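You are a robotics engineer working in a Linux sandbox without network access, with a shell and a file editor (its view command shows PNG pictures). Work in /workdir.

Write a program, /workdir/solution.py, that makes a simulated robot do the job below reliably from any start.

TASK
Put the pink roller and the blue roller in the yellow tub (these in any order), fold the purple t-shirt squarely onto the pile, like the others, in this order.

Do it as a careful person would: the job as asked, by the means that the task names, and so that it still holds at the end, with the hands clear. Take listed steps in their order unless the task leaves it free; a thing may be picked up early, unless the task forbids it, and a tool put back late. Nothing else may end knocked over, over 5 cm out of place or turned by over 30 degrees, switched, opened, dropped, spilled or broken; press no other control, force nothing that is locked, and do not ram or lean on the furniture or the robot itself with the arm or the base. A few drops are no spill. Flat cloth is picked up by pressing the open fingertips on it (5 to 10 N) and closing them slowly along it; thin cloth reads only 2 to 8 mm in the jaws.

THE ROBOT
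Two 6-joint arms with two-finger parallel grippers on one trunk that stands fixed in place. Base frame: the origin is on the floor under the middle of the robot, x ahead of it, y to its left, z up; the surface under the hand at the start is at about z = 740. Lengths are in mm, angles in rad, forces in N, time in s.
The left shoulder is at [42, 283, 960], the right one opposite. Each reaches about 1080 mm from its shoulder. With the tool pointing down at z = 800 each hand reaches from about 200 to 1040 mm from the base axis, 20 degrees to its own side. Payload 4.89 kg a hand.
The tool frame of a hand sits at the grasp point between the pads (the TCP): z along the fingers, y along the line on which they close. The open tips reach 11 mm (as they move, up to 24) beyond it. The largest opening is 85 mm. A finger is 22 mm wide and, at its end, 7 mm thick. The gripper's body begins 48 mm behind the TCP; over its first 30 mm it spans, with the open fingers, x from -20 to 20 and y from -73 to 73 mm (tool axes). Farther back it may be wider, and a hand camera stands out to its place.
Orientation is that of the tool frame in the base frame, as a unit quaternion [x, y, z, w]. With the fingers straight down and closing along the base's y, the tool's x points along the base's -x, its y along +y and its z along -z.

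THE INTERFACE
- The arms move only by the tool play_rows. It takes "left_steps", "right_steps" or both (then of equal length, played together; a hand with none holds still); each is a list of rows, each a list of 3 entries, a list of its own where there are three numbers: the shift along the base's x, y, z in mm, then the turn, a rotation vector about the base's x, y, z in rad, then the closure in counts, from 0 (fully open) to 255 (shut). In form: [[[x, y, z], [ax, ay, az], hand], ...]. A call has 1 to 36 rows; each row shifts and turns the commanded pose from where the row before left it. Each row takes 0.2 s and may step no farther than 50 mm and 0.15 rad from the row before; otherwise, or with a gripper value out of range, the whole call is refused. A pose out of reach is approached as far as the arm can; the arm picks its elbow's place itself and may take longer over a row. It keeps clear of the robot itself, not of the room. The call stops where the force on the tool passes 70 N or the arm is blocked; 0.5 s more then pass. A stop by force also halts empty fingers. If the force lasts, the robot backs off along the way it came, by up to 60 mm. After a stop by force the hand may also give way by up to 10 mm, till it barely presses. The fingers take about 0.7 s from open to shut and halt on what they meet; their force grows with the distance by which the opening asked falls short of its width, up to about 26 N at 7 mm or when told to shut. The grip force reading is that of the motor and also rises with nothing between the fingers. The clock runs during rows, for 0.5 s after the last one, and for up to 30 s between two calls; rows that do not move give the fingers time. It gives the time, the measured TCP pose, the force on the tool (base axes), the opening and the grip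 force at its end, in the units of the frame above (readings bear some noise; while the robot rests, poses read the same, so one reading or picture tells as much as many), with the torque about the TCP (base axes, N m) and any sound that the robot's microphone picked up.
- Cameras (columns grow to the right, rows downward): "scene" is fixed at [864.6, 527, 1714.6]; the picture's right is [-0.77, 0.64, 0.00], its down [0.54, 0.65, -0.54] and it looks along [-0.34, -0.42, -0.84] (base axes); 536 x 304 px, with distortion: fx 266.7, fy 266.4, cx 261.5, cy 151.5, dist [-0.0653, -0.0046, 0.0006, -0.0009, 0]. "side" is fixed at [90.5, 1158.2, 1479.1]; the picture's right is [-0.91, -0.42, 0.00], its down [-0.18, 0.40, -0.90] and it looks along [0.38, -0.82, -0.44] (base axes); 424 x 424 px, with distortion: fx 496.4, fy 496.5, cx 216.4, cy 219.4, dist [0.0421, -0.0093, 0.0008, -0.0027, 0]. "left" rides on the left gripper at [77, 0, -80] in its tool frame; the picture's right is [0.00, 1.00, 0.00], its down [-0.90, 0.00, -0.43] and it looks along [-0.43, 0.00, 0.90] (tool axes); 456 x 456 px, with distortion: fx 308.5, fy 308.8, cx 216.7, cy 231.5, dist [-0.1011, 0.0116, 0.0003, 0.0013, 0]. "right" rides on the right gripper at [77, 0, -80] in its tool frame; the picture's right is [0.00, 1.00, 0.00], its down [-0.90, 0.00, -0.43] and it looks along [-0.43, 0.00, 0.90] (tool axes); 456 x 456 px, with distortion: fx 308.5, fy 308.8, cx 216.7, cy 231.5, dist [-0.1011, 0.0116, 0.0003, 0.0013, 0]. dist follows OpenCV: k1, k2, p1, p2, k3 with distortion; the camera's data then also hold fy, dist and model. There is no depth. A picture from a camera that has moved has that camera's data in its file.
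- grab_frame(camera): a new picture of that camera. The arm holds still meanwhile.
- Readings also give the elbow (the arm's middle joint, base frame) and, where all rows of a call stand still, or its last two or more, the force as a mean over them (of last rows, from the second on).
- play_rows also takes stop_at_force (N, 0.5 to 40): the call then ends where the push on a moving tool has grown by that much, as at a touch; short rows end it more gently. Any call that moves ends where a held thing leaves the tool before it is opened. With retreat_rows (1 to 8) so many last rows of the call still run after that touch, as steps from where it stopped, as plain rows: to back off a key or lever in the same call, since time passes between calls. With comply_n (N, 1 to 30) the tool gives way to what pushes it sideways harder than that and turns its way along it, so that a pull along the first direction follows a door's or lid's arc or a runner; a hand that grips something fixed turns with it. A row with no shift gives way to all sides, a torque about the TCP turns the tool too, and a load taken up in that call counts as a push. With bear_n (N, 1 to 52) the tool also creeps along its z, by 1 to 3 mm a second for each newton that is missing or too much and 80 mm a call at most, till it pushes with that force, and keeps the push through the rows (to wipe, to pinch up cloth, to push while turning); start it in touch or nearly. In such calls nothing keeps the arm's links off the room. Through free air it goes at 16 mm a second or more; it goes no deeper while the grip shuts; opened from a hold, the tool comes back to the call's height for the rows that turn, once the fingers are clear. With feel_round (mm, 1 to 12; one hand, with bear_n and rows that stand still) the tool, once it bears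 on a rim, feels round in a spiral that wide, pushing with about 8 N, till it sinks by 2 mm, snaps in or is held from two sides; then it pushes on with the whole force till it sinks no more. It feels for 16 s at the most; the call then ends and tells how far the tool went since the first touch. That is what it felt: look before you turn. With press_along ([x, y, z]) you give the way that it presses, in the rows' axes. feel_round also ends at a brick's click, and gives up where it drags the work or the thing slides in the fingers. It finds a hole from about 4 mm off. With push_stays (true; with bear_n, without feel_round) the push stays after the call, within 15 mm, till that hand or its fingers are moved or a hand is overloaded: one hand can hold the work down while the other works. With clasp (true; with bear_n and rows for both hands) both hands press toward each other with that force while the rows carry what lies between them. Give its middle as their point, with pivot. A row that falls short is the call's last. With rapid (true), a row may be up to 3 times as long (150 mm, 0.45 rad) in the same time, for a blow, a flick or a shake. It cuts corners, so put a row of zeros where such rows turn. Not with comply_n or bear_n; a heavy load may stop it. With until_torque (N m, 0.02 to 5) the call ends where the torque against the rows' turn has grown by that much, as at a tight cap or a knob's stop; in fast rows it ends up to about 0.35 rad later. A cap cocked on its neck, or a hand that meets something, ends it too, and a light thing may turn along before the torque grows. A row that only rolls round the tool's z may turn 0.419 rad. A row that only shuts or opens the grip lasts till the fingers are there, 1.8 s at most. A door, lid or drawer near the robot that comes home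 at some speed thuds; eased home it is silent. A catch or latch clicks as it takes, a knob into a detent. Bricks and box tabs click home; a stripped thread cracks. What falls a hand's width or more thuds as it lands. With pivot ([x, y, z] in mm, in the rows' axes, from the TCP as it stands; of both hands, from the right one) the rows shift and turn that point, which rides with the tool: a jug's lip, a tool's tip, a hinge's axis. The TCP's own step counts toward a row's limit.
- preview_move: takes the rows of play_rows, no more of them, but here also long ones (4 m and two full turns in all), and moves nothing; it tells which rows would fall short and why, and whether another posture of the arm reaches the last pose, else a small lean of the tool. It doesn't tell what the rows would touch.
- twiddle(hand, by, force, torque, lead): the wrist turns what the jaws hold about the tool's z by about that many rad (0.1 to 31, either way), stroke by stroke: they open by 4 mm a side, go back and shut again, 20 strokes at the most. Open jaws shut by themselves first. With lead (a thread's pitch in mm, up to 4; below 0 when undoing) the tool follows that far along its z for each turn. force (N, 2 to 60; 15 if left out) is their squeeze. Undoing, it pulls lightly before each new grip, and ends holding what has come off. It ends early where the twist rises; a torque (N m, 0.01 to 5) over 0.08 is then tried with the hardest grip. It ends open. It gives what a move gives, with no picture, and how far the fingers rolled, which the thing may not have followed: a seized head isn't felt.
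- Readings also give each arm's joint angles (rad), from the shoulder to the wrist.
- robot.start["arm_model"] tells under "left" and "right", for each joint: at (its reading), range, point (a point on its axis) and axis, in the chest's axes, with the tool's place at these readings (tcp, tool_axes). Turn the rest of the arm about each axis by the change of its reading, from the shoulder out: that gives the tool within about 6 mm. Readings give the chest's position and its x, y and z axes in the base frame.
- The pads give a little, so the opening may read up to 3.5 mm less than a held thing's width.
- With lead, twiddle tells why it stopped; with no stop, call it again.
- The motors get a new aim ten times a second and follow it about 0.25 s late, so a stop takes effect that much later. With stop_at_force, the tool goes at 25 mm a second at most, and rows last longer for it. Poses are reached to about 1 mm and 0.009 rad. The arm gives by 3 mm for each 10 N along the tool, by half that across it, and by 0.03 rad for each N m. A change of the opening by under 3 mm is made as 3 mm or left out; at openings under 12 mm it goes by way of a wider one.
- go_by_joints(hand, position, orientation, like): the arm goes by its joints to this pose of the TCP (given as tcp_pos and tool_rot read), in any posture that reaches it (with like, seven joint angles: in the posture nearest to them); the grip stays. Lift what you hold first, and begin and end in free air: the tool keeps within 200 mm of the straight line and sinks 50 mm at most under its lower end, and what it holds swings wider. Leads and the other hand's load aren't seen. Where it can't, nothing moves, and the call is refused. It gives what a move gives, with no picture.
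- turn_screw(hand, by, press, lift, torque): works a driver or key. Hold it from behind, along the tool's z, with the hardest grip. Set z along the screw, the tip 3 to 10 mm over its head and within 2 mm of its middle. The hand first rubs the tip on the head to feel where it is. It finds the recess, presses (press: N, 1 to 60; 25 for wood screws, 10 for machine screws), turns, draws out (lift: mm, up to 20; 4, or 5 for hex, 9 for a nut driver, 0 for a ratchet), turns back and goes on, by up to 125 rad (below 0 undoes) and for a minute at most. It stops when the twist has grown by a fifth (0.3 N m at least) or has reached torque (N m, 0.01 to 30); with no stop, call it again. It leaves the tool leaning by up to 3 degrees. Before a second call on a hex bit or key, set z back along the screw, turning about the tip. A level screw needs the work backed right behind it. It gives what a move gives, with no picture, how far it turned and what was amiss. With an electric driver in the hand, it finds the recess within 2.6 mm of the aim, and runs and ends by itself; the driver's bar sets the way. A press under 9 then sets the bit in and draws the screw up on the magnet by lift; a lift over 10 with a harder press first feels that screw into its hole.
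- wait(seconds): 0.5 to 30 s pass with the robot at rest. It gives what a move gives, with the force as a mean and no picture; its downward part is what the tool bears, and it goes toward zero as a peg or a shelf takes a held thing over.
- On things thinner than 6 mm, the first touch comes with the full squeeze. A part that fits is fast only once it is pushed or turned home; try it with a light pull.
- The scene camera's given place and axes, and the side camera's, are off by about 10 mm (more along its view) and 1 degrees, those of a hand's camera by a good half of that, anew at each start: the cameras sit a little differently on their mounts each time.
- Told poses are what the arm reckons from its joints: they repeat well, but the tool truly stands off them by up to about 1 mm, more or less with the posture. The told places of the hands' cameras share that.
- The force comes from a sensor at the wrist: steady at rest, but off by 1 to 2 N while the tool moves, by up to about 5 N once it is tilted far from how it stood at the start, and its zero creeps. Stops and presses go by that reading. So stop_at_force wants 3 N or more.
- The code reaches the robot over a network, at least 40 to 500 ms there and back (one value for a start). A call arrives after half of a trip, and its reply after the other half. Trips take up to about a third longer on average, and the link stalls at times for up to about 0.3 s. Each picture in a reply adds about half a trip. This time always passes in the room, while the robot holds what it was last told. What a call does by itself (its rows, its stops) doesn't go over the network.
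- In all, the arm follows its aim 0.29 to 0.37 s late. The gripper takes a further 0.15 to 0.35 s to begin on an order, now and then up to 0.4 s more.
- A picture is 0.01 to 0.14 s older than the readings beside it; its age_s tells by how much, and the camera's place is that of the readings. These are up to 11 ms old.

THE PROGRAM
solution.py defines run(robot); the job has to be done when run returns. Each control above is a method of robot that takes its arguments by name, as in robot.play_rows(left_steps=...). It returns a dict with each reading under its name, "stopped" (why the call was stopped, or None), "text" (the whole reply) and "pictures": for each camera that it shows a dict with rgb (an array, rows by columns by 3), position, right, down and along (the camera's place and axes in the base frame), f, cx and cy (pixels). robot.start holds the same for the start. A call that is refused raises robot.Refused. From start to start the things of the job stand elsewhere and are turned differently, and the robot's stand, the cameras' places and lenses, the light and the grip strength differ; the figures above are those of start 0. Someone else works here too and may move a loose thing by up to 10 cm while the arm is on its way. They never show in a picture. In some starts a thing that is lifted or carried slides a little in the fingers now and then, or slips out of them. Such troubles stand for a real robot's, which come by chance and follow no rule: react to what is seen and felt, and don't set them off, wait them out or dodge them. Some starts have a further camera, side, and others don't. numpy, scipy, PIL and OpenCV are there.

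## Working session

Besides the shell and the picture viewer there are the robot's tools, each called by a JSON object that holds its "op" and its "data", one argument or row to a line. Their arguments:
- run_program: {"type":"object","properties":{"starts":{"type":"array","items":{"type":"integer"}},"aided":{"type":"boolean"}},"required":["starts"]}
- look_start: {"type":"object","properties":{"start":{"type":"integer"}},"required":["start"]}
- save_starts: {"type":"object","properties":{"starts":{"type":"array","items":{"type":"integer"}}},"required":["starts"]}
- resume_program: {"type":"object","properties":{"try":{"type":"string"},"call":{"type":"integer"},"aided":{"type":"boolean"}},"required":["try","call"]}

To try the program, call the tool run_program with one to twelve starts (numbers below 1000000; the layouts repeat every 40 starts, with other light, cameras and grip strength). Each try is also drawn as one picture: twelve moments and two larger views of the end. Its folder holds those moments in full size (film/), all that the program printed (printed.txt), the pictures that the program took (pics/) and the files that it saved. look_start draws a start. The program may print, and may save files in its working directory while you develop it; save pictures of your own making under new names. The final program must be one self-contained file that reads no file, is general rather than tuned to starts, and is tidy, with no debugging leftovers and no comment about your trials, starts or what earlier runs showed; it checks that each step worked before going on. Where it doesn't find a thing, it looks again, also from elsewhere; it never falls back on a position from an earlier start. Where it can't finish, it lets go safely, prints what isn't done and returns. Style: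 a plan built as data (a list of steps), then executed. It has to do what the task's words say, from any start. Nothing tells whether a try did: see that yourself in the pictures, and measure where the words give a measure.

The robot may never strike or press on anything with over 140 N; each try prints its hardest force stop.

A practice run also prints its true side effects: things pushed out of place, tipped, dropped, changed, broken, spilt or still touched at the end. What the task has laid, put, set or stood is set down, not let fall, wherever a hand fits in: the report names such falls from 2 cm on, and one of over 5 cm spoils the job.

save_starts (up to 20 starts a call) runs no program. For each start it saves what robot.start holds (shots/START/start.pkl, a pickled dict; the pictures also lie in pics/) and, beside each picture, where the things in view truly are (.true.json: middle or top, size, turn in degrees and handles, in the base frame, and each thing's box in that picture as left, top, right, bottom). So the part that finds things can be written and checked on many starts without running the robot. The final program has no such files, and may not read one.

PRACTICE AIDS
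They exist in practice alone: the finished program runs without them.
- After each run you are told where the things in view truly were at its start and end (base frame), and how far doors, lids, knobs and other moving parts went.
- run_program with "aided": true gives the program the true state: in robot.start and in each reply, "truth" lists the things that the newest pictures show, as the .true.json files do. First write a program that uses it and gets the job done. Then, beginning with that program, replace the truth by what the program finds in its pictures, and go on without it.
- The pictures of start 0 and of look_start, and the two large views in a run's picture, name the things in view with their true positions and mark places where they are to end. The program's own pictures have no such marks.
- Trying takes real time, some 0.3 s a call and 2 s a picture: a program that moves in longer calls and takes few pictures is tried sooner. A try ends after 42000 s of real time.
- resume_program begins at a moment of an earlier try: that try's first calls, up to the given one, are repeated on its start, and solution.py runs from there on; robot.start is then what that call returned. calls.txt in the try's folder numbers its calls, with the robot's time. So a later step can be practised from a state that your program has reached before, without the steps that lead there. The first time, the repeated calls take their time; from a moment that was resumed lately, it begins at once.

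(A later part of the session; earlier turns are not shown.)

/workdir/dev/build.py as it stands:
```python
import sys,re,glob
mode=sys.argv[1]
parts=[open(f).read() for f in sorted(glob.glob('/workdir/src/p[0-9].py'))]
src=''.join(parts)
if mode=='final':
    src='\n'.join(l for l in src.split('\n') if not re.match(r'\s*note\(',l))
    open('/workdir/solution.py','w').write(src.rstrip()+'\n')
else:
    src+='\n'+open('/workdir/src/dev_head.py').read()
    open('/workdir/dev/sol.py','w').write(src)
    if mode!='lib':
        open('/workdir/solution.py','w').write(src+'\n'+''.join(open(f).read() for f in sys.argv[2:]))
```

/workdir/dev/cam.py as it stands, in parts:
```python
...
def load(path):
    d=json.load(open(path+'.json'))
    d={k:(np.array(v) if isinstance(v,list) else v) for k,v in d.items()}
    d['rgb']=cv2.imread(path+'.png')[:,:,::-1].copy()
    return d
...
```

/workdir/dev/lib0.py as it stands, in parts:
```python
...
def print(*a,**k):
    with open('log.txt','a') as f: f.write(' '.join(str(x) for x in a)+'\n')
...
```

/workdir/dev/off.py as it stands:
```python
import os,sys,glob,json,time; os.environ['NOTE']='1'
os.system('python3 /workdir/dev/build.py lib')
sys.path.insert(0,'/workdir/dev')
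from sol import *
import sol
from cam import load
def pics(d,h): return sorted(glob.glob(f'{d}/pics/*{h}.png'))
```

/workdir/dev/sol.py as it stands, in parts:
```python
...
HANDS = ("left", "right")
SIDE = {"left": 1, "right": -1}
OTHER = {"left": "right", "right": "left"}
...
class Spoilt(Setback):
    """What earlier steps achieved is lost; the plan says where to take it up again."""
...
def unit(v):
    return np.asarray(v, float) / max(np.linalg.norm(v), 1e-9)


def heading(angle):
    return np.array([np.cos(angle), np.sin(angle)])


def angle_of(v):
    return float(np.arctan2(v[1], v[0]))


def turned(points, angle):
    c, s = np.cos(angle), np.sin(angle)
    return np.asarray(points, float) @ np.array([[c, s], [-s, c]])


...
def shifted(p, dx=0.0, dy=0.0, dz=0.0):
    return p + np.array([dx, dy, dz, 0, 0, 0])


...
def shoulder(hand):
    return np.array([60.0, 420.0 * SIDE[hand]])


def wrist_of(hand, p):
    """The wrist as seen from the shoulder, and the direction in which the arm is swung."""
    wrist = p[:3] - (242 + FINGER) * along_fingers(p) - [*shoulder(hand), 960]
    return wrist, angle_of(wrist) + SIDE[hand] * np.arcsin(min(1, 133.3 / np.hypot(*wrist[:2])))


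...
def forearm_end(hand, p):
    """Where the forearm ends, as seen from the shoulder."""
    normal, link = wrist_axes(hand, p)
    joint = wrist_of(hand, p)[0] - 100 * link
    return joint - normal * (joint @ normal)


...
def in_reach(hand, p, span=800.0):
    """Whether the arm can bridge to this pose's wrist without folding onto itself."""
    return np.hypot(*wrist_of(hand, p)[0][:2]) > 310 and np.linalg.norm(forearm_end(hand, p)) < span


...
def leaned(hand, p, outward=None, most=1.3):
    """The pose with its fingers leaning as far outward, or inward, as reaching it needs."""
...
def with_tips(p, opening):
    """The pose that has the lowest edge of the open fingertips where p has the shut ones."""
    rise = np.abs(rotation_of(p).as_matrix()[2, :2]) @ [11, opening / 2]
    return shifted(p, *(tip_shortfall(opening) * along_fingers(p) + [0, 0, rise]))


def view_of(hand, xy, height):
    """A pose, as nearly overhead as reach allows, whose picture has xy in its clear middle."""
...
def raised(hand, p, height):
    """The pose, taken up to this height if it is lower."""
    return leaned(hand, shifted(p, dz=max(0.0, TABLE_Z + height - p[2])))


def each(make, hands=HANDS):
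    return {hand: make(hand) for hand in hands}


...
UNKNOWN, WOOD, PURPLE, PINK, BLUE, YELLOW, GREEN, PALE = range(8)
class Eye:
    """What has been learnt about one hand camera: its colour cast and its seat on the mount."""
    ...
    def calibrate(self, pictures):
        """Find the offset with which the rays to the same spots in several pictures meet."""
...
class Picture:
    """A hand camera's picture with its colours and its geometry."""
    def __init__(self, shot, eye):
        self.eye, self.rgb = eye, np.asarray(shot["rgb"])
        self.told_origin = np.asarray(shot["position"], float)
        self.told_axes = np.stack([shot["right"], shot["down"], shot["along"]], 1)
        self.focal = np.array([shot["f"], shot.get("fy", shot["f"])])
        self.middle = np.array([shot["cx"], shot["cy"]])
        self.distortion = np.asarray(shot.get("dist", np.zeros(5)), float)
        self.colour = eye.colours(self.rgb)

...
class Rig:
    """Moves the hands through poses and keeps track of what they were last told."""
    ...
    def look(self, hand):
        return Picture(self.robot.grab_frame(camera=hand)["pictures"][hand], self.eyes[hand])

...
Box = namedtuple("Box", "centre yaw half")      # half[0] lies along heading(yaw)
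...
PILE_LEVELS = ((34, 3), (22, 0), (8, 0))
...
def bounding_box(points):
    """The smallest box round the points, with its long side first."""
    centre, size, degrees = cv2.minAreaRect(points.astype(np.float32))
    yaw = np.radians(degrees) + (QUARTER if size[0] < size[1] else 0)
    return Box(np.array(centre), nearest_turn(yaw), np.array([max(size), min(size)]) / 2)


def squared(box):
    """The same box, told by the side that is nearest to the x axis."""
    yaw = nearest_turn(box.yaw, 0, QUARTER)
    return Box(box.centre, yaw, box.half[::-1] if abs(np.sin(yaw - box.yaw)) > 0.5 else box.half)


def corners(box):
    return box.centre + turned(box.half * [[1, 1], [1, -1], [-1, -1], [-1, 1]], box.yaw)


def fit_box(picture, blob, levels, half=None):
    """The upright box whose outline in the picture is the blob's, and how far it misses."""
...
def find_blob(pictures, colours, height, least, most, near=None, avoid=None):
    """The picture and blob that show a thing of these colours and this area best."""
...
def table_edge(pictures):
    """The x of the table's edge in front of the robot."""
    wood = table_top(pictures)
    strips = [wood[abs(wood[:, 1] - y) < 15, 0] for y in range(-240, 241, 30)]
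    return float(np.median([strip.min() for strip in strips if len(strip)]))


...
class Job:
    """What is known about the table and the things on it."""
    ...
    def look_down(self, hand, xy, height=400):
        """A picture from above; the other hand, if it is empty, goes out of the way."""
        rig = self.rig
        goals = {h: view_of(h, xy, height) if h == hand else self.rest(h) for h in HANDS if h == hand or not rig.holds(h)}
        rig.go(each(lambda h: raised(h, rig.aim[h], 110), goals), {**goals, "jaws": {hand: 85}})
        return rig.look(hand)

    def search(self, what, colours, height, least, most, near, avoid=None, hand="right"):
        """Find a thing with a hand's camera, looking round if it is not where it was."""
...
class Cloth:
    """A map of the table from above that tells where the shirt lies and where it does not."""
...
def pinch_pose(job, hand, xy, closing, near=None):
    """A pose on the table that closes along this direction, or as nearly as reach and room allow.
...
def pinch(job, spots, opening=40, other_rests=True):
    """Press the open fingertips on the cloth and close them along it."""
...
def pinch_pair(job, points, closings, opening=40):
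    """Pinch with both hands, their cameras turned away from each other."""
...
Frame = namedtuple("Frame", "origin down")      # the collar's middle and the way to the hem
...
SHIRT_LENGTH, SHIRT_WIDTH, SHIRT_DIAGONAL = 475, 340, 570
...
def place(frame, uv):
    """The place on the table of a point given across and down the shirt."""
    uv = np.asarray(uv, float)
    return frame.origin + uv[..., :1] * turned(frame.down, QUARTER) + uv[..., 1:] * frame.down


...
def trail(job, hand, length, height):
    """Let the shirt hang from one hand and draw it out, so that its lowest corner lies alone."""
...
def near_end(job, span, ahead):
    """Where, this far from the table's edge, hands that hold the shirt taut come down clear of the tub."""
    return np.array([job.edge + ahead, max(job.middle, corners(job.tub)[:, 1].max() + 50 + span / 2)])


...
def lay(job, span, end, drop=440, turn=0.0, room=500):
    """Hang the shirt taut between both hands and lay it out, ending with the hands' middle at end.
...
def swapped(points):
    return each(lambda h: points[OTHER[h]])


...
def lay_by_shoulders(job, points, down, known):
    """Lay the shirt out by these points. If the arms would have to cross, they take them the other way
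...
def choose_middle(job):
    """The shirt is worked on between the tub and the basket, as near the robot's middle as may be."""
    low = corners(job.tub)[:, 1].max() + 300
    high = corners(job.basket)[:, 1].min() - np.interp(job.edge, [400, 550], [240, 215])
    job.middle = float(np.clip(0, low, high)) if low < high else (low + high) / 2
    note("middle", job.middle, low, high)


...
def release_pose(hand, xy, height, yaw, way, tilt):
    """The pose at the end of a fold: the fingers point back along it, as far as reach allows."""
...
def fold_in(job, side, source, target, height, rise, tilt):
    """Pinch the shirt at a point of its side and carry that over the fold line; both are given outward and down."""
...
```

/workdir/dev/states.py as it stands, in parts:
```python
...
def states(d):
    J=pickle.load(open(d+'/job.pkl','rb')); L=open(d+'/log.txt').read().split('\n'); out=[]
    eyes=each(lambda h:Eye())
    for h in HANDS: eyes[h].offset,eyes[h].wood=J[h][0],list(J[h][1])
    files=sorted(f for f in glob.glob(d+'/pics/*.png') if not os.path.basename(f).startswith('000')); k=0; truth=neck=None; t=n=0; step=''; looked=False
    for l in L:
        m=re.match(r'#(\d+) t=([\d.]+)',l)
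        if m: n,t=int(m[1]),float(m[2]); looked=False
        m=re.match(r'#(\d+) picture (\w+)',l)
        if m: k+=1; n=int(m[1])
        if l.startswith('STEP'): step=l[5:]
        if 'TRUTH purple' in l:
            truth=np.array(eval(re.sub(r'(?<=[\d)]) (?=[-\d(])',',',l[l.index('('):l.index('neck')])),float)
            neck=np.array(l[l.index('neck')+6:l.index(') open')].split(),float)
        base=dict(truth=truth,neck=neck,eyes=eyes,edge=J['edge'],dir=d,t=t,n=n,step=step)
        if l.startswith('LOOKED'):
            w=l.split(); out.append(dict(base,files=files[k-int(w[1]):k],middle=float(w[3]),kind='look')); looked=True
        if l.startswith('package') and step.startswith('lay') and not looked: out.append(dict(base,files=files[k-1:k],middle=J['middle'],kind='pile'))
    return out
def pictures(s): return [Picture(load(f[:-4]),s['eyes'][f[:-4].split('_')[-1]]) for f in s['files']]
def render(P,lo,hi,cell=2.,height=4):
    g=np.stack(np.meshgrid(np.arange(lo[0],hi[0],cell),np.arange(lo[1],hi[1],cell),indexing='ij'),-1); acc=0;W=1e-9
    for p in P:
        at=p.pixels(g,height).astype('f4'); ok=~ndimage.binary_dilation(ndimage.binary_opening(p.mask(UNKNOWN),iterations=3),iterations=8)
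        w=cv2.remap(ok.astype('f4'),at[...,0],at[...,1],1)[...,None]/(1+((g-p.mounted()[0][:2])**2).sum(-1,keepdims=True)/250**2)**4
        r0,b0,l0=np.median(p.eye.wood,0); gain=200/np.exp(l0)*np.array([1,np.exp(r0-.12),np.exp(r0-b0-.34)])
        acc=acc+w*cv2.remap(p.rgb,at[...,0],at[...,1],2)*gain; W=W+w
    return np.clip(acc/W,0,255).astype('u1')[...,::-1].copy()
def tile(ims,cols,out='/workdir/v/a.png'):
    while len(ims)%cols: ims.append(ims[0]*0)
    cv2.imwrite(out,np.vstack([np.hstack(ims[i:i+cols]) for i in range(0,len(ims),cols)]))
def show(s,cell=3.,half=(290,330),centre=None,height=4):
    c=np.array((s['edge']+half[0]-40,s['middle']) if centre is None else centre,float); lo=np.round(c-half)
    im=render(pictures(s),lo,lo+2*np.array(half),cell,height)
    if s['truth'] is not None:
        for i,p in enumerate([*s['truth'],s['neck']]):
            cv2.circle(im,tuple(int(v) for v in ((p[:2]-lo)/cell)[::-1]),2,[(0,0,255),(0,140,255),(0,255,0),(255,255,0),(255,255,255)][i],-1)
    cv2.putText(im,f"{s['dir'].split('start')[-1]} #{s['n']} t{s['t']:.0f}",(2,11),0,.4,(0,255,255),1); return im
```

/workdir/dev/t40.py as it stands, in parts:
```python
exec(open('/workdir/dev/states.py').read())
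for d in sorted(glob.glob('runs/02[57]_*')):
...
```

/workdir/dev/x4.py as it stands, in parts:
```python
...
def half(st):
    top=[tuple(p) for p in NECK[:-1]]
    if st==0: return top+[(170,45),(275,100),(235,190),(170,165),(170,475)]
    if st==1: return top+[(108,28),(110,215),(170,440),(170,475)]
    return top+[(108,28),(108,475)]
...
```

```bash
cd /workdir && cat > dev/lay40.py <<'EOF'
exec(open('/workdir/dev/off.py').read())
sol.note=lambda *a:None
def layouts():
    out={}
    for s in range(40):
        T={}
        for f in glob.glob(f'/workdir/shots/{s}/pics/*.true.json')+glob.glob(f'/workdir/start{s}/pics/*.true.json'):
            for t in json.load(open(f))['things']: T.setdefault(t['name'],t)
        sh=T['purple pyjama t-shirt']; c=np.array(sh['own_corners'])[:,:2]; yaw=angle_of(c[0]-c[1])-np.radians(9.3)
        bc=np.array(sh['centre'][:2])+turned((0,-19),yaw)
        tub=T.get('yellow tub') or T.get('roller tub'); p=T.get('folded pink t-shirt')
        if p: pc=np.array(p['centre'][:2])
        else:
            pc=None
            for d in glob.glob('/workdir/runs/0[12]*_start*'):
                if int(d.split('start')[-1])%40==s and os.path.exists(d+'/log.txt'):
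                    import re; m=re.search(r'\npile \(\[(\d+) (-\d+)',open(d+'/log.txt').read())
                    if m: pc=np.array([float(m[1]),float(m[2])])
        out[s]=dict(pile=pc,basket=Box(bc,yaw,np.array([136,126.])),tub=tub and Box(np.array((tub.get('centre') or tub['top'])[:2]),np.radians(tub['yaw']),np.array([75,55.])))
    return out
class FakeRobot:
    start={h+k:v for h in HANDS for k,v in (('_tcp_pos',np.array([520,220.*SIDE[h],1055])),('_tool_rot',[0,1,0,0]),('_opening',85))}
def job_of(L):
    j=Job(FakeRobot()); j.pile=Box(L['pile'],0.,np.array([114,103.])); j.edge=L['pile'][0]-381; j.wall=L['pile'][1]-165; j.tub=L['tub']; j.basket=L['basket']; choose_middle(j); return j
if __name__=='__main__' and len(sys.argv)==1:
    for s,L in layouts().items():
        if L['pile'] is None or L['tub'] is None: print(s,L); continue
        j=job_of(L); print(s,'edge',round(j.edge),'wall',round(j.wall),'middle',round(j.middle),'tubmax',corners(j.tub)[:,1].max().round(),'basketmin',corners(j.basket)[:,1].min().round(),j.basket.centre.round(),round(np.degrees(j.basket.yaw)))
EOF
python3 dev/lay40.py
```

```text
0 edge 394 wall -652 middle 0 tubmax -346.0 basketmin 313.0 [745. 444.] -2
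1 edge 443 wall -700 middle -7 tubmax -345.0 basketmin 226.0 [806. 364.] 5
2 edge 397 wall -646 middle 0 tubmax -340.0 basketmin 284.0 [768. 414.] 2
3 edge 297 wall -646 middle 0 tubmax -342.0 basketmin 256.0 [691. 404.] 10
4 edge 197 wall -746 middle -57 tubmax -438.0 basketmin 183.0 [593. 317.] -4
5 edge 494 wall -651 middle 0 tubmax -310.0 basketmin 270.0 [846. 415.] -9
6 edge 397 wall -646 middle 0 tubmax -314.0 basketmin 276.0 [760. 410.] 4
7 edge 493 wall -649 middle 0 tubmax -305.0 basketmin 286.0 [905. 414.] 1
8 edge 297 wall -746 middle -88 tubmax -404.0 basketmin 152.0 [687. 299.] -10
9 edge 397 wall -646 middle 0 tubmax -343.0 basketmin 290.0 [807. 421.] 2
10 edge 542 wall -700 middle 0 tubmax -302.0 basketmin 269.0 [905. 396.] -1
11 edge 247 wall -696 middle -16 tubmax -342.0 basketmin 224.0 [693. 367.] 8
12 edge 347 wall -696 middle -30 tubmax -307.0 basketmin 187.0 [753. 352.] -20
13 edge 397 wall -646 middle 0 tubmax -331.0 basketmin 260.0 [762. 409.] -11
14 edge 297 wall -746 middle -52 tubmax -358.0 basketmin 188.0 [739. 329.] 7
15 edge 397 wall -746 middle -73 tubmax -366.0 basketmin 159.0 [754. 307.] 10
16 edge 494 wall -650 middle 0 tubmax -335.0 basketmin 311.0 [863. 438.] 0
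17 edge 197 wall -746 middle -96 tubmax -404.0 basketmin 144.0 [577. 297.] 13
18 edge 197 wall -746 middle -56 tubmax -472.0 basketmin 184.0 [596. 322.] -5
19 edge 546 wall -699 middle 0 tubmax -383.0 basketmin 236.0 [925. 366.] 2
20 {'pile': None, 'basket': Box(centre=array([678.5, 297.8]), yaw=np.float64(-0.2952843408597998), half=array([136., 126.])), 'tub': Box(centre=array([ 449., -468.]), yaw=np.float64(-1.9024088846738192), half=array([75., 55.]))}
21 edge 247 wall -596 middle 35 tubmax -265.0 basketmin 280.0 [619. 451.] 24
22 edge 494 wall -647 middle 0 tubmax -362.0 basketmin 282.0 [891. 411.] -1
23 {'pile': None, 'basket': Box(centre=array([857. , 469.1]), yaw=np.float64(-0.1054150831606375), half=array([136., 126.])), 'tub': Box(centre=array([ 562., -352.]), yaw=np.float64(-1.2217304763960306), half=array([75., 55.]))}
24 edge 397 wall -646 middle 0 tubmax -354.0 basketmin 293.0 [794. 427.] 3
25 edge 446 wall -599 middle 0 tubmax -331.0 basketmin 356.0 [831. 490.] 4
26 edge 543 wall -699 middle 0 tubmax -343.0 basketmin 232.0 [911. 363.] -2
27 edge 546 wall -797 middle -121 tubmax -517.0 basketmin 95.0 [905. 256.] -18
28 {'pile': None, 'basket': Box(centre=array([815.5, 461. ]), yaw=np.float64(0.02767266748324307), half=array([136., 126.])), 'tub': Box(centre=array([ 559., -332.]), yaw=np.float64(-1.6580627893946132), half=array([75., 55.]))}
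29 edge 297 wall -646 middle 0 tubmax -364.0 basketmin 258.0 [695. 408.] -11
30 edge 297 wall -746 middle -32 tubmax -360.0 basketmin 208.0 [709. 340.] -2
31 edge 497 wall -745 middle -68 tubmax -446.0 basketmin 156.0 [886. 314.] 15
32 edge 493 wall -650 middle 0 tubmax -342.0 basketmin 263.0 [881. 394.] -2
33 edge 495 wall -648 middle 0 tubmax -326.0 basketmin 283.0 [893. 421.] -5
34 edge 297 wall -846 middle -128 tubmax -542.0 basketmin 112.0 [718. 241.] 1
35 edge 297 wall -646 middle 0 tubmax -342.0 basketmin 271.0 [701. 414.] 8
36 edge 197 wall -646 middle 17 tubmax -279.0 basketmin 253.0 [607. 403.] 11
37 edge 447 wall -596 middle 27 tubmax -273.0 basketmin 360.0 [781. 488.] -1
38 {'pile': None, 'basket': Box(centre=array([904.7, 428. ]), yaw=np.float64(0.035079939414408096), half=array([136., 126.])), 'tub': Box(centre=array([ 640., -407.]), yaw=np.float64(-1.9024088846738192), half=array([75., 55.]))}
39 edge 546 wall -699 middle -35 tubmax -348.0 basketmin 180.0 [917. 347.] 21
```

```bash
cd /workdir && cat > dev/kin.py <<'EOF'
import sys; sys.argv.append('x')
exec(open('/workdir/dev/lay40.py').read())
bad=[]
def attempt(self,*legs,**o):
    hands=[h for h in HANDS if any(h in leg or h in leg.get("jaws",{}) for leg in legs)]
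    for i,leg in enumerate(legs):
        for h in HANDS:
            if h in leg:
                for f in (.25,.5,.75,1):
                    p=self.aim[h]+f*(leg[h]-self.aim[h])
                    if not in_reach(h,p,808): bad.append(f"{stage} {sys._getframe(2).f_code.co_name} leg{i}@{f} {h[0]} {np.round(p[:3]).astype(int)} span {np.linalg.norm(forearm_end(h,p)):.0f} r {np.hypot(*wrist_of(h,p)[0][:2]):.0f}"); break
                self.aim[h]=leg[h]
        self.jaws.update(leg.get('jaws',{}))
Rig.attempt=attempt; Rig.holds=lambda s,h:s.jaws[h]<1; Rig.look=lambda s,h:None
def pinch_(job,spots,opening=40,other_rests=True):
    rig=job.rig
    if any(s is None for s in spots.values()): bad.append(f'{stage} no pinch pose'); raise Spoilt('none')
    aside=each(job.rest,[h for h in HANDS if h not in spots and other_rests])
    rig.go({**aside,**each(lambda h:raised(h,spots[h],110),spots)},{**each(lambda h:with_tips(shifted(spots[h],dz=3),opening),spots),'jaws':each(lambda h:0,spots)})
sol.pinch=pinch_
def views(job):
    rig=job.rig; rig.go(each(lambda h:raised(h,rig.aim[h],110)))
    for a in (130,390): rig.go({**each(lambda h:view_of(h,(job.edge+a,job.middle+140*SIDE[h]),460)),'jaws':each(lambda h:85)})
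def tail_pinch(job,hand,tail,head,rests,beyond):
    job.look_down(hand,tail+20*unit(tail-head)); w=unit(tail-head)
    sol.pinch(job,{hand:pinch_pose(job,hand,tail+beyond*w,-w,-.2*SIDE[hand])},other_rests=rests)
def dry(job):
    global stage
    rig=job.rig; e,m=job.edge,job.middle
    def go(name,f):
        global stage; stage=name
        try: f()
        except Setback: pass
    def take():
        job.look_down('left',job.basket.centre); sol.pinch(job,{'left':pinch_pose(job,'left',job.basket.centre+[-15,22],np.array([0,1.]))})
        t,h=trail(job,'left',370,70); rig.go({'jaws':{'left':60}}); tail_pinch(job,'left',t,h,True,0); corner('left')
    def corner(hand):
        t,h=trail(job,hand,SHIRT_DIAGONAL,160); tail_pinch(job,OTHER[hand],t,h,False,0); lay(job,580,near_end(job,580,50))
    def fresh(hand,xy):
        views(job); sol.pinch(job,{hand:pinch_pose(job,hand,np.array(xy),np.array([-1,0.]),-.2*SIDE[hand])}); corner(hand)
    def pair(a,b):
        views(job); pinch_pair(job,{'left':np.array(a),'right':np.array(b)},each(lambda h:np.array([-1.,0]))); lay(job,410,near_end(job,410,min(45,490-e)),470)
    def sh(x,y,a,up):
        views(job); f=Frame(np.array([x,m+y],float),heading(a)); pts=each(lambda h:place(f,(140*SIDE[h],47))); lay_by_shoulders(job,swapped(pts) if up else pts,f.down,True)
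    def fold(side,dy):
        job.frame=Frame(np.array([min(e+20,555),m+dy]),np.array([1.,0])); job.length=478
        for src,tgt,*r in (((200,137),(0,132),18,75,.6),((240,125),(-40,125),18,75,.6),((160,430),(42,463),11,32,.45)):
            views(job); fold_in(job,side,src,tgt,*r)
    go('take',take)
    for h in HANDS: go('fresh '+h,lambda:fresh(h,(e+330,m+60*SIDE[h])))
    go('edge',lambda:pair((e+300,m+150),(e+330,m-170)))
    go('sh near',lambda:sh(e+10,0,0,False)); go('sh near up',lambda:sh(e+10,0,.05,True)); go('sh far',lambda:sh(min(e+480,1000),0,np.pi,True))
    for side in (1,-1):
        for dy in (-25,25): go(f'fold {side} {dy}',lambda:fold(side,dy))
base=layouts()
for s in (27,31,39,19,34,17,36,37,21):
    bad.clear(); j=job_of(base[s]); dry(j); print('==',s,round(j.edge),round(j.middle)); print('\n'.join(bad))
EOF
python3 dev/kin.py
```

```text
== 27 546 -121
take no pinch pose
fresh left trail leg2@0.5 l [ 838 -241 1332] span 812 r 770
sh near up change_hands leg0@0.75 l [ 887 -231 1220] span 813 r 815
sh near up lay leg0@0.25 l [ 894 -234 1212] span 812 r 818
fold 1 -25 fold_in leg4@0.75 l [1014  -91  770] span 813 r 832
fold 1 -25 fold_in leg5@0.25 l [1016  -98  763] span 831 r 828
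fold 1 -25 stroke_off leg0@0.25 l [1018 -104  752] span 840 r 831
fold 1 -25 stroke_off leg1@0.25 l [1020 -111  758] span 844 r 837
fold 1 -25 stroke_off leg2@0.25 l [1027 -135  776] span 856 r 854
fold 1 25 views leg0@0.25 l [1029 -143  828] span 849 r 860
fold 1 25 stroke_off leg1@0.75 l [1024  -76  760] span 816 r 832
fold 1 25 stroke_off leg2@0.25 l [1027  -85  776] span 832 r 830
fold -1 -25 views leg0@0.25 l [1029  -93  828] span 824 r 835
== 31 497 -68
sh near up change_hands leg0@0.75 l [ 838 -178 1220] span 813 r 800
sh near up lay leg0@0.25 l [ 844 -200 1212] span 809 r 805
== 39 546 -35
sh near up change_hands leg0@0.5 l [ 880 -145 1220] span 809 r 801
sh near up lay leg0@0.25 l [ 894 -168 1212] span 809 r 809
fold 1 -25 stroke_off leg1@1 l [1026  -47  761] span 821 r 816
fold 1 -25 stroke_off leg2@0.25 l [1027  -50  776] span 810 r 824
== 19 546 0
sh near up change_hands leg0@0.75 l [ 887 -120 1220] span 813 r 801
sh near up lay leg0@0.25 l [ 894 -142 1212] span 809 r 806
== 34 297 -128
sh near up change_hands leg0@0.75 l [ 653 -238 1220] span 809 r 770
== 17 197 -96
sh near up change_hands leg0@0.75 l [ 653 -206 1220] span 811 r 765
sh near up lay leg0@0.25 l [ 660 -228 1212] span 810 r 774
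== 36 197 17
sh near up change_hands leg0@1 l [ 660 -120 1220] span 809 r 748
== 37 447 27
sh near up change_hands leg0@0.75 l [ 788 -120 1220] span 812 r 779
sh near up lay leg0@0.25 l [ 794 -142 1212] span 811 r 786
== 21 247 35
sh near up change_hands leg0@1 l [ 660 -120 1220] span 809 r 748
```

```bash
cd /workdir && cat > dev/kin2.py <<'EOF'
import sys; sys.argv.append('x')
exec(open('/workdir/dev/lay40.py').read())
j=job_of(layouts()[27]); j.basket=j.basket._replace(centre=np.array([2000,2000.]))
for src,tgt in (((160,430),(42,463)),((160,400),(42,463)),((150,450),(42,463))):
  print(src)
  for x0 in (520,540,560):
    row=''
    for y in range(-170,61,10):
        f=Frame(np.array([x0,y],float),np.array([1.,0])); start,end=place(f,np.array([src,tgt])); way=unit(end-start); c=''
        for hand in HANDS:
            far=np.linalg.norm(end-shoulder(hand))>985
            sp=pinch_pose(j,hand,start,way,-2.4*SIDE[hand] if far else None)
            if sp is None: c+='.'; continue
            e=release_pose(hand,end,11,sp[3],way,.45)
            if not in_reach(hand,e): c+='-'; continue
            s=leaned(hand,shifted(e,*(30*way),10)); c+=hand[0].upper() if in_reach(hand,s,810) else hand[0]
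        row+=' '+c
    print(x0,row)
print('   ',''.join('%3d'%(y/10) for y in range(-170,61,10)))
EOF
python3 dev/kin2.py; for d in runs/02[57]_*; do awk '/^fit/{f=$0} /STEP fold its right/{print FILENAME, substr(f,1,34)}' $d/log.txt | head -1 | tr '\n' ' '; grep -h "^middle\|^edge [0-9]" $d/log.txt | head -2| cut -c1-11 | tr '\n' ' '; echo; done
```

```text
(160, 430)
520  -R lR lR lR lR LR LR LR LR LR LR LR L. L. L. L. L. L. L. L. L. L. L. L.
540  -R -R -R -R lR lR lR lR lR LR L. L. L. L. L. L. L. L. L. L. L. L. L. L.
560  -R -R -R -R -R -R -R -. l. l. l. l. l. L. L. L. L. L. L. L. L. L. L. L.
(160, 400)
520  -R lR lR lR lR lR LR LR LR LR LR LR LR LR LR LR LR L. L. L. L. L. L. L.
540  -R -R -R -R lR lR lR lR lR LR LR LR LR LR LR L. L. L. L. L. L. L. L. L.
560  -R -R -R -R -R -R -R -R lR lR lR lR l. l. L. L. L. L. L. L. L. L. L. L.
(150, 450)
520  -R lR lR LR lR LR LR LR LR LR LR L. L. L. L. L. L. L. L. L. L. L. L. L.
540  -R -R -R -R lR lR lR l. L. L. L. L. L. L. L. L. L. L. L. L. L. L. L. L.
560  .R .. .. -. -. -. -. -. l. l. l. l. L. L. L. L. L. L. L. L. L. L. L. L.
    -17-16-15-14-13-12-11-10 -9 -8 -7 -6 -5 -4 -3 -2 -1  0  1  2  3  4  5  6
runs/025_start151/log.txt fit ([492 -53] [1 -0.0145]) 0.0363 edge 497 wa middle -57  
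runs/025_start152/log.txt fit ([497 -3.71] [0.998 0.0571]) 0 edge 495 wa middle 0 -4 
runs/025_start153/log.txt fit ([487 8.54] [1 0.0118]) 0.0299 edge 497 wa middle 0 -2 
runs/025_start154/log.txt fit ([316 -100] [1 0.0106]) 0.0255 edge 293 wa middle -106 
runs/025_start155/log.txt fit ([313 -10] [1 0.0284]) 0.0339  edge 296 wa middle 0 -4 
runs/025_start156/log.txt fit ([213 2.74] [1 0.0113]) 0.0271 edge 196 wa middle 18 1 
runs/025_start159/log.txt fit ([543 -20] [1 -0.00862]) 0.058 edge 548 wa middle -32  
runs/025_start160/log.txt fit ([406 -4.66] [0.997 -0.0716])  edge 397 wa middle 0 -5 
runs/025_start162/log.txt fit ([407 -2.42] [1 0.0153]) 0.015 edge 397 wa middle 0 -4 
runs/025_start169/log.txt fit ([415 31] [1 -0.022]) 0.0218 a edge 397 wa middle 0 -4 
runs/025_start178/log.txt fit ([229 -19] [1 -0.0161]) 0.0607 edge 197 wa middle -30  
runs/025_start185/log.txt fit ([450 -16] [0.999 0.0515]) 0.0 edge 446 wa middle 0 -3 
runs/027_start201/log.txt fit ([458 6.38] [1 -0.00947]) 0.03 edge 446 wa middle -6.9 
runs/027_start204/log.txt fit ([215 -67] [0.998 0.0666]) 0.0 edge 197 wa middle -57  
runs/027_start206/log.txt fit ([416 -0.439] [1 -0.00949]) 0. edge 396 wa middle 0 -1 
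runs/027_start207/log.txt fit ([489 3.34] [0.999 -0.0345]) 0 edge 497 wa middle 0 -7 
runs/027_start209/log.txt fit ([411 7.1] [1 -0.0035]) 0.0286 edge 397 wa middle 0 -4 
runs/027_start211/log.txt fit ([256 -2.56] [1 -0.0125]) 0.02 edge 246 wa middle -18  
runs/027_start212/log.txt fit ([364 -42] [0.998 0.0624]) 0.0 edge 345 wa middle -30  
runs/027_start214/log.txt fit ([322 -48] [1 0.00388]) 0.0152 edge 296 wa middle -49  
runs/027_start215/log.txt fit ([417 -64] [1 -0.0289]) 0.0154 edge 397 wa middle -75  
runs/027_start216/log.txt fit ([491 20] [0.999 -0.0541]) 0.0 edge 496 wa middle 0 -3 
runs/027_start234/log.txt fit ([322 -128] [1 -0.000598]) 0.0 edge 297 wa middle -130 
runs/027_start236/log.txt fit ([213 4.74] [0.998 -0.0634]) 0 edge 197 wa middle 17 2 
```

```bash
cd /workdir && cat > dev/fin.py <<'EOF'
# fin.py look|end run-dirs: pictures of a run of the final build, without a log
exec(open('/workdir/dev/states.py').read())
sol.note=lambda *a:None
from multiprocessing import Pool
def read(d):
    calls=[l.split() for l in open(d+'/calls.txt')]; G=[(int(c[0]),float(c[1])) for c in calls if c[3]=='grab_frame']
    files=sorted((f for f in glob.glob(d+'/pics/*.png') if not os.path.basename(f).startswith('000')),key=lambda f:int(os.path.basename(f).split('_')[0]))
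    hand=lambda f:f[:-4].split('_')[-1]; eyes=each(lambda h:Eye())
    P=each(lambda h:[Picture(load(f[:-4]),eyes[h]) for f in files[:12] if hand(f)==h])
    for h in HANDS: eyes[h].calibrate(P[h])
    edge=table_edge([P[h][-1] for h in HANDS]); out=[]; k=12
    while k<min(len(files),len(G)):
        four=k+3<len(G) and [hand(f) for f in files[k:k+4]]==['left','right']*2 and G[k+1][0]==G[k][0]+1 and G[k+3][0]==G[k][0]+4
        fs=files[k:k+(4 if four else 1)]; pos=np.mean([load(f[:-4])['position'] for f in fs],0)
        out.append(dict(files=fs,eyes=eyes,edge=edge,middle=pos[1],n=G[k][0],t=G[k][1],dir=d,truth=None,kind='look' if four else hand(fs[0]),pos=pos)); k+=len(fs)
    return out
def looks(d):
    S=read(d); first=next(i for i,s in enumerate(S) if s['kind']=='left'); m=next((s['middle'] for s in S if s['kind']=='look'),0)
    lo,hi=float(os.environ.get('T0',0)),float(os.environ.get('T1',1e9))
    return [show(dict(s,middle=m),3.5) for s in S[first:] if lo<=s['t']<=hi and s['pos'][2]>1000]
def end(d):
    S=read(d); last=max([i for i,s in enumerate(S) if s['kind']=='look'],default=None)
    if last is None: return None
    before=[s for s in S[:last] if s['kind']=='right' and s['pos'][2]>1000][-1]; after=[s for s in S[last+1:] if s['kind']=='right']
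    p=pictures(before)[0]; p,b=find_blob([p],[PINK,GREEN],30,25000,90000)
    if p is None or not after: return None
    pile=squared(fit_box(p,b,PILE_LEVELS)[0]); pc=pile.centre+[2,2]
    on=[s for s in after if np.linalg.norm(s['pos']-before['pos'])<6] or after[:1]; ims=[]
    for s in (on[-1],):
        pic=pictures(s); c=Cloth(pic,pc-250,pc+250,53); lo=np.round(pc-150); im=render(pic,lo,lo+300,1.,53); box=squared(bounding_box(c.points))
        cv2.polylines(im,[(corners(Box(pc,pile.yaw,np.array([122,107.5])))-lo)[:,::-1].astype('i4')],True,(0,255,0),1)
        q=turned(c.points-pc,-pile.yaw); m=turned(c.grid[c.motif]-box.centre,-box.yaw)
        print(d[5:],'size %.0fx%.0f'%tuple(2*box.half),'fill %.2f'%(c.area/4/box.half.prod()),'turn %.0f deg'%np.degrees(box.yaw-pile.yaw),'beyond pile edges',np.round([-q[:,0].min()-122,q[:,0].max()-122,-q[:,1].min()-107.5,q[:,1].max()-107.5]),'motif y',np.median(m[:,1]).round() if len(m) else None)
        cv2.putText(im,d.split('start')[-1],(2,11),0,.4,(0,255,255),1)
    return im
if sys.argv[1]=='look': tile(sum(Pool(2).map(looks,sys.argv[2:]),[])[:48],8)
else: tile([i for i in Pool(2).map(end,sys.argv[2:]) if i is not None],4)
EOF
python3 dev/fin.py end runs/028_*
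```

```text
028_start221 size 242x228 fill 0.86 turn -1 deg beyond pile edges [-4.  2.  5.  7.] motif y 6.0
028_start223 size 237x215 fill 0.92 turn 2 deg beyond pile edges [ -2.  -3.  11. -10.] motif y 9.0
028_start224 size 248x218 fill 0.89 turn -5 deg beyond pile edges [ 6. -0.  6. -3.] motif y -3.0
028_start226 size 239x204 fill 0.92 turn 3 deg beyond pile edges [-7. -0. -8.  7.] motif y 3.0
028_start229 size 240x213 fill 0.88 turn -0 deg beyond pile edges [-6.  2. -7.  4.] motif y -2.0
028_start230 size 244x200 fill 0.92 turn 3 deg beyond pile edges [-3. -0. -9.  4.] motif y 3.0
028_start217 size 240x205 fill 0.90 turn 1 deg beyond pile edges [  2.  -4. -15.   5.] motif y -14.0
028_start220 size 242x201 fill 0.91 turn 0 deg beyond pile edges [ -5.   3. -12.  -2.] motif y -7.0
028_start228 size 238x230 fill 0.90 turn 1 deg beyond pile edges [-8.  3. 10.  5.] motif y 2.0
028_start237 size 236x202 fill 0.94 turn 1 deg beyond pile edges [-8.  1. -9.  1.] motif y 4.0
028_start238 size 230x202 fill 0.91 turn 1 deg beyond pile edges [-9. -4. -7. -5.] motif y 15.0
```

View /workdir/v/a.png

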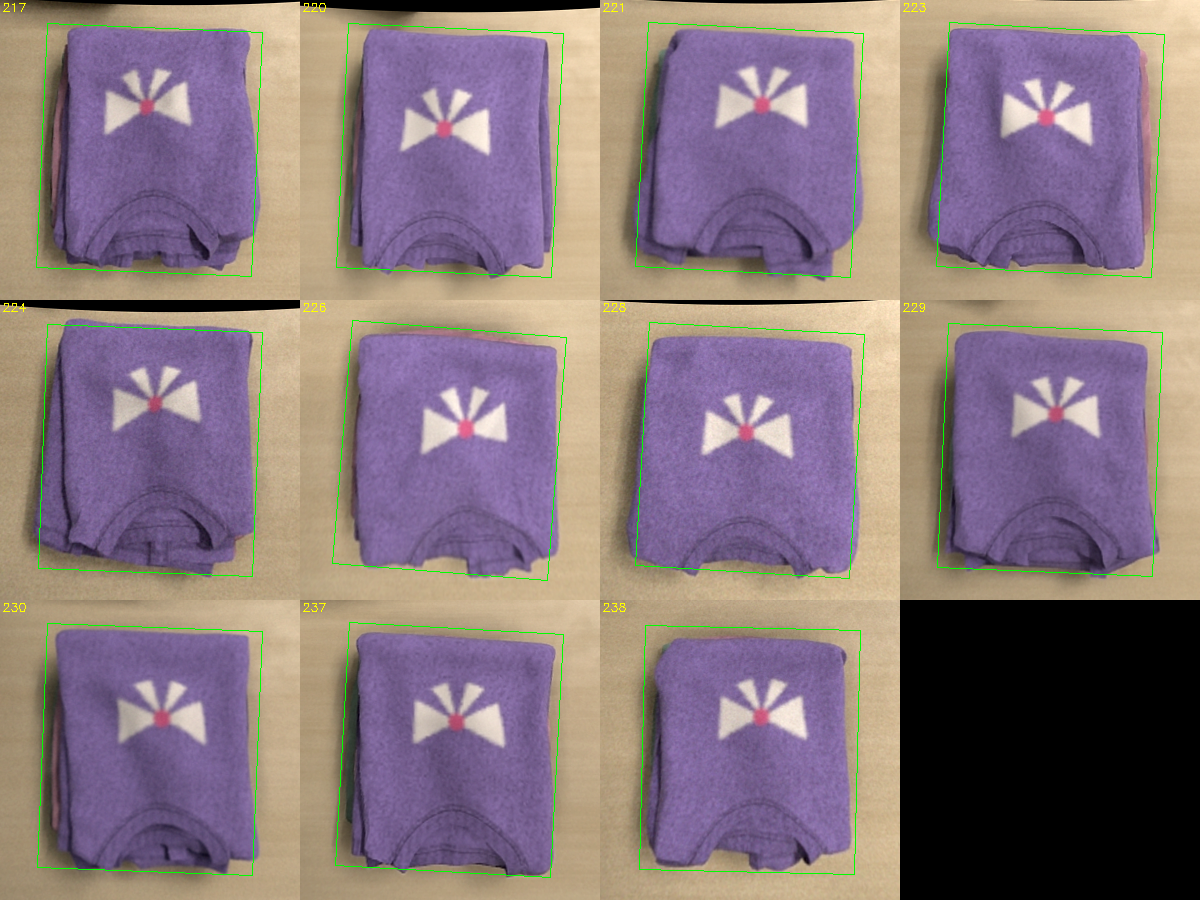

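```bash
cd /workdir && T1=330 python3 dev/fin.py look runs/028_start217 && cp v/a.png v/b.png && T1=215 python3 dev/fin.py look runs/028_start223 runs/028_start228 && python3 - <<'EOF'
import cv2,numpy as np
a,b=cv2.imread('/workdir/v/a.png'),cv2.imread('/workdir/v/b.png'); cv2.imwrite('/workdir/v/a.png',np.vstack([b,a]))
EOF
sed -n 50,82p runs/028_start223/calls.txt | sed 's/ s play_rows//; s/ s grab_frame/G/' | tr '\n' ';'; echo; sed -n 50,92p runs/028_start228/calls.txt | sed 's/ s play_rows//; s/ s grab_frame/G/'| tr '\n' ';'; echo;  sed -n 72,170p runs/028_start217/calls.txt | sed 's/ s play_rows//; s/ s grab_frame/G/'| tr '\n' ';'
```

```text
50 69.7;51 71.6;52 71.7G;53 74.1;54 74.1G;55 76.1;56 78.3;57 82.1;58 89.9;59 91.7;60 94.4;61 94.4G;62 96.8;63 98.3;64 100.1;65 102.5;66 103.8;67 107.1;68 107.1G;69 109.1;70 109.1G;71 111.2;72 111.3G;73 112.8;74 112.8G;75 115.0;76 116.7;77 118.4;78 124.3;79 125.8;80 128.7;81 128.7G;82 131.1;
50 87.4;51 89.6;52 90.0G;53 93.7;54 94.1G;55 97.4;56 99.9;57 103.1;58 110.9;59 112.9;60 116.1;61 116.5G;62 119.5;63 121.3;64 123.3;65 131.0;66 134.0;67 134.3G;68 137.0;69 138.8;70 141.9;71 145.5;72 148.3;73 151.1;74 155.7;75 157.7;76 159.4;77 162.8;78 163.2G;79 165.7;80 166.1G;81 169.8;82 170.2G;83 172.1;84 172.5G;85 174.9;86 176.7;87 178.7;88 184.9;89 187.6;90 190.6;91 191.0G;92 194.3;
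72 126.0;73 129.7;74 135.1;75 137.4;76 139.8;77 139.9G;78 140.2G;79 142.3;80 142.4G;81 142.8G;82 146.9;83 148.5;84 149.8;85 151.6;86 155.2;87 157.2;88 162.9;89 165.1;90 167.5;91 167.7G;92 167.9G;93 170.0;94 170.1G;95 170.4G;96 176.0;97 178.4;98 180.0;99 181.0;100 182.0;101 184.0;102 185.4;103 190.2;104 190.3G;105 190.6G;106 192.6;107 192.8G;108 192.9G;109 198.6;110 201.0;111 202.4;112 203.8;113 208.6;114 208.7G;115 209.0G;116 211.9;117 212.0G;118 212.2G;119 218.8;120 221.2;121 222.8;122 223.8;123 224.8;124 225.8;125 226.8;126 227.8;127 228.7;128 229.7;129 231.9;130 233.3;131 238.1;132 238.2G;133 238.4G;134 240.5;135 240.6G;136 240.8G;137 243.9;138 245.5;139 246.5;140 248.8;141 256.7;142 258.9;143 259.1G;144 261.6;145 263.2;146 265.0;147 268.5;148 272.0;149 277.4;150 280.0;151 283.3;152 283.4G;153 283.6G;154 285.7;155 285.8G;156 286.1G;157 290.9;158 292.7;159 293.7;160 295.5;161 298.9;162 301.0;163 306.4;164 308.4;165 311.9;166 312.1G;167 312.3G;168 315.2;169 315.4G;170 315.6G;
```

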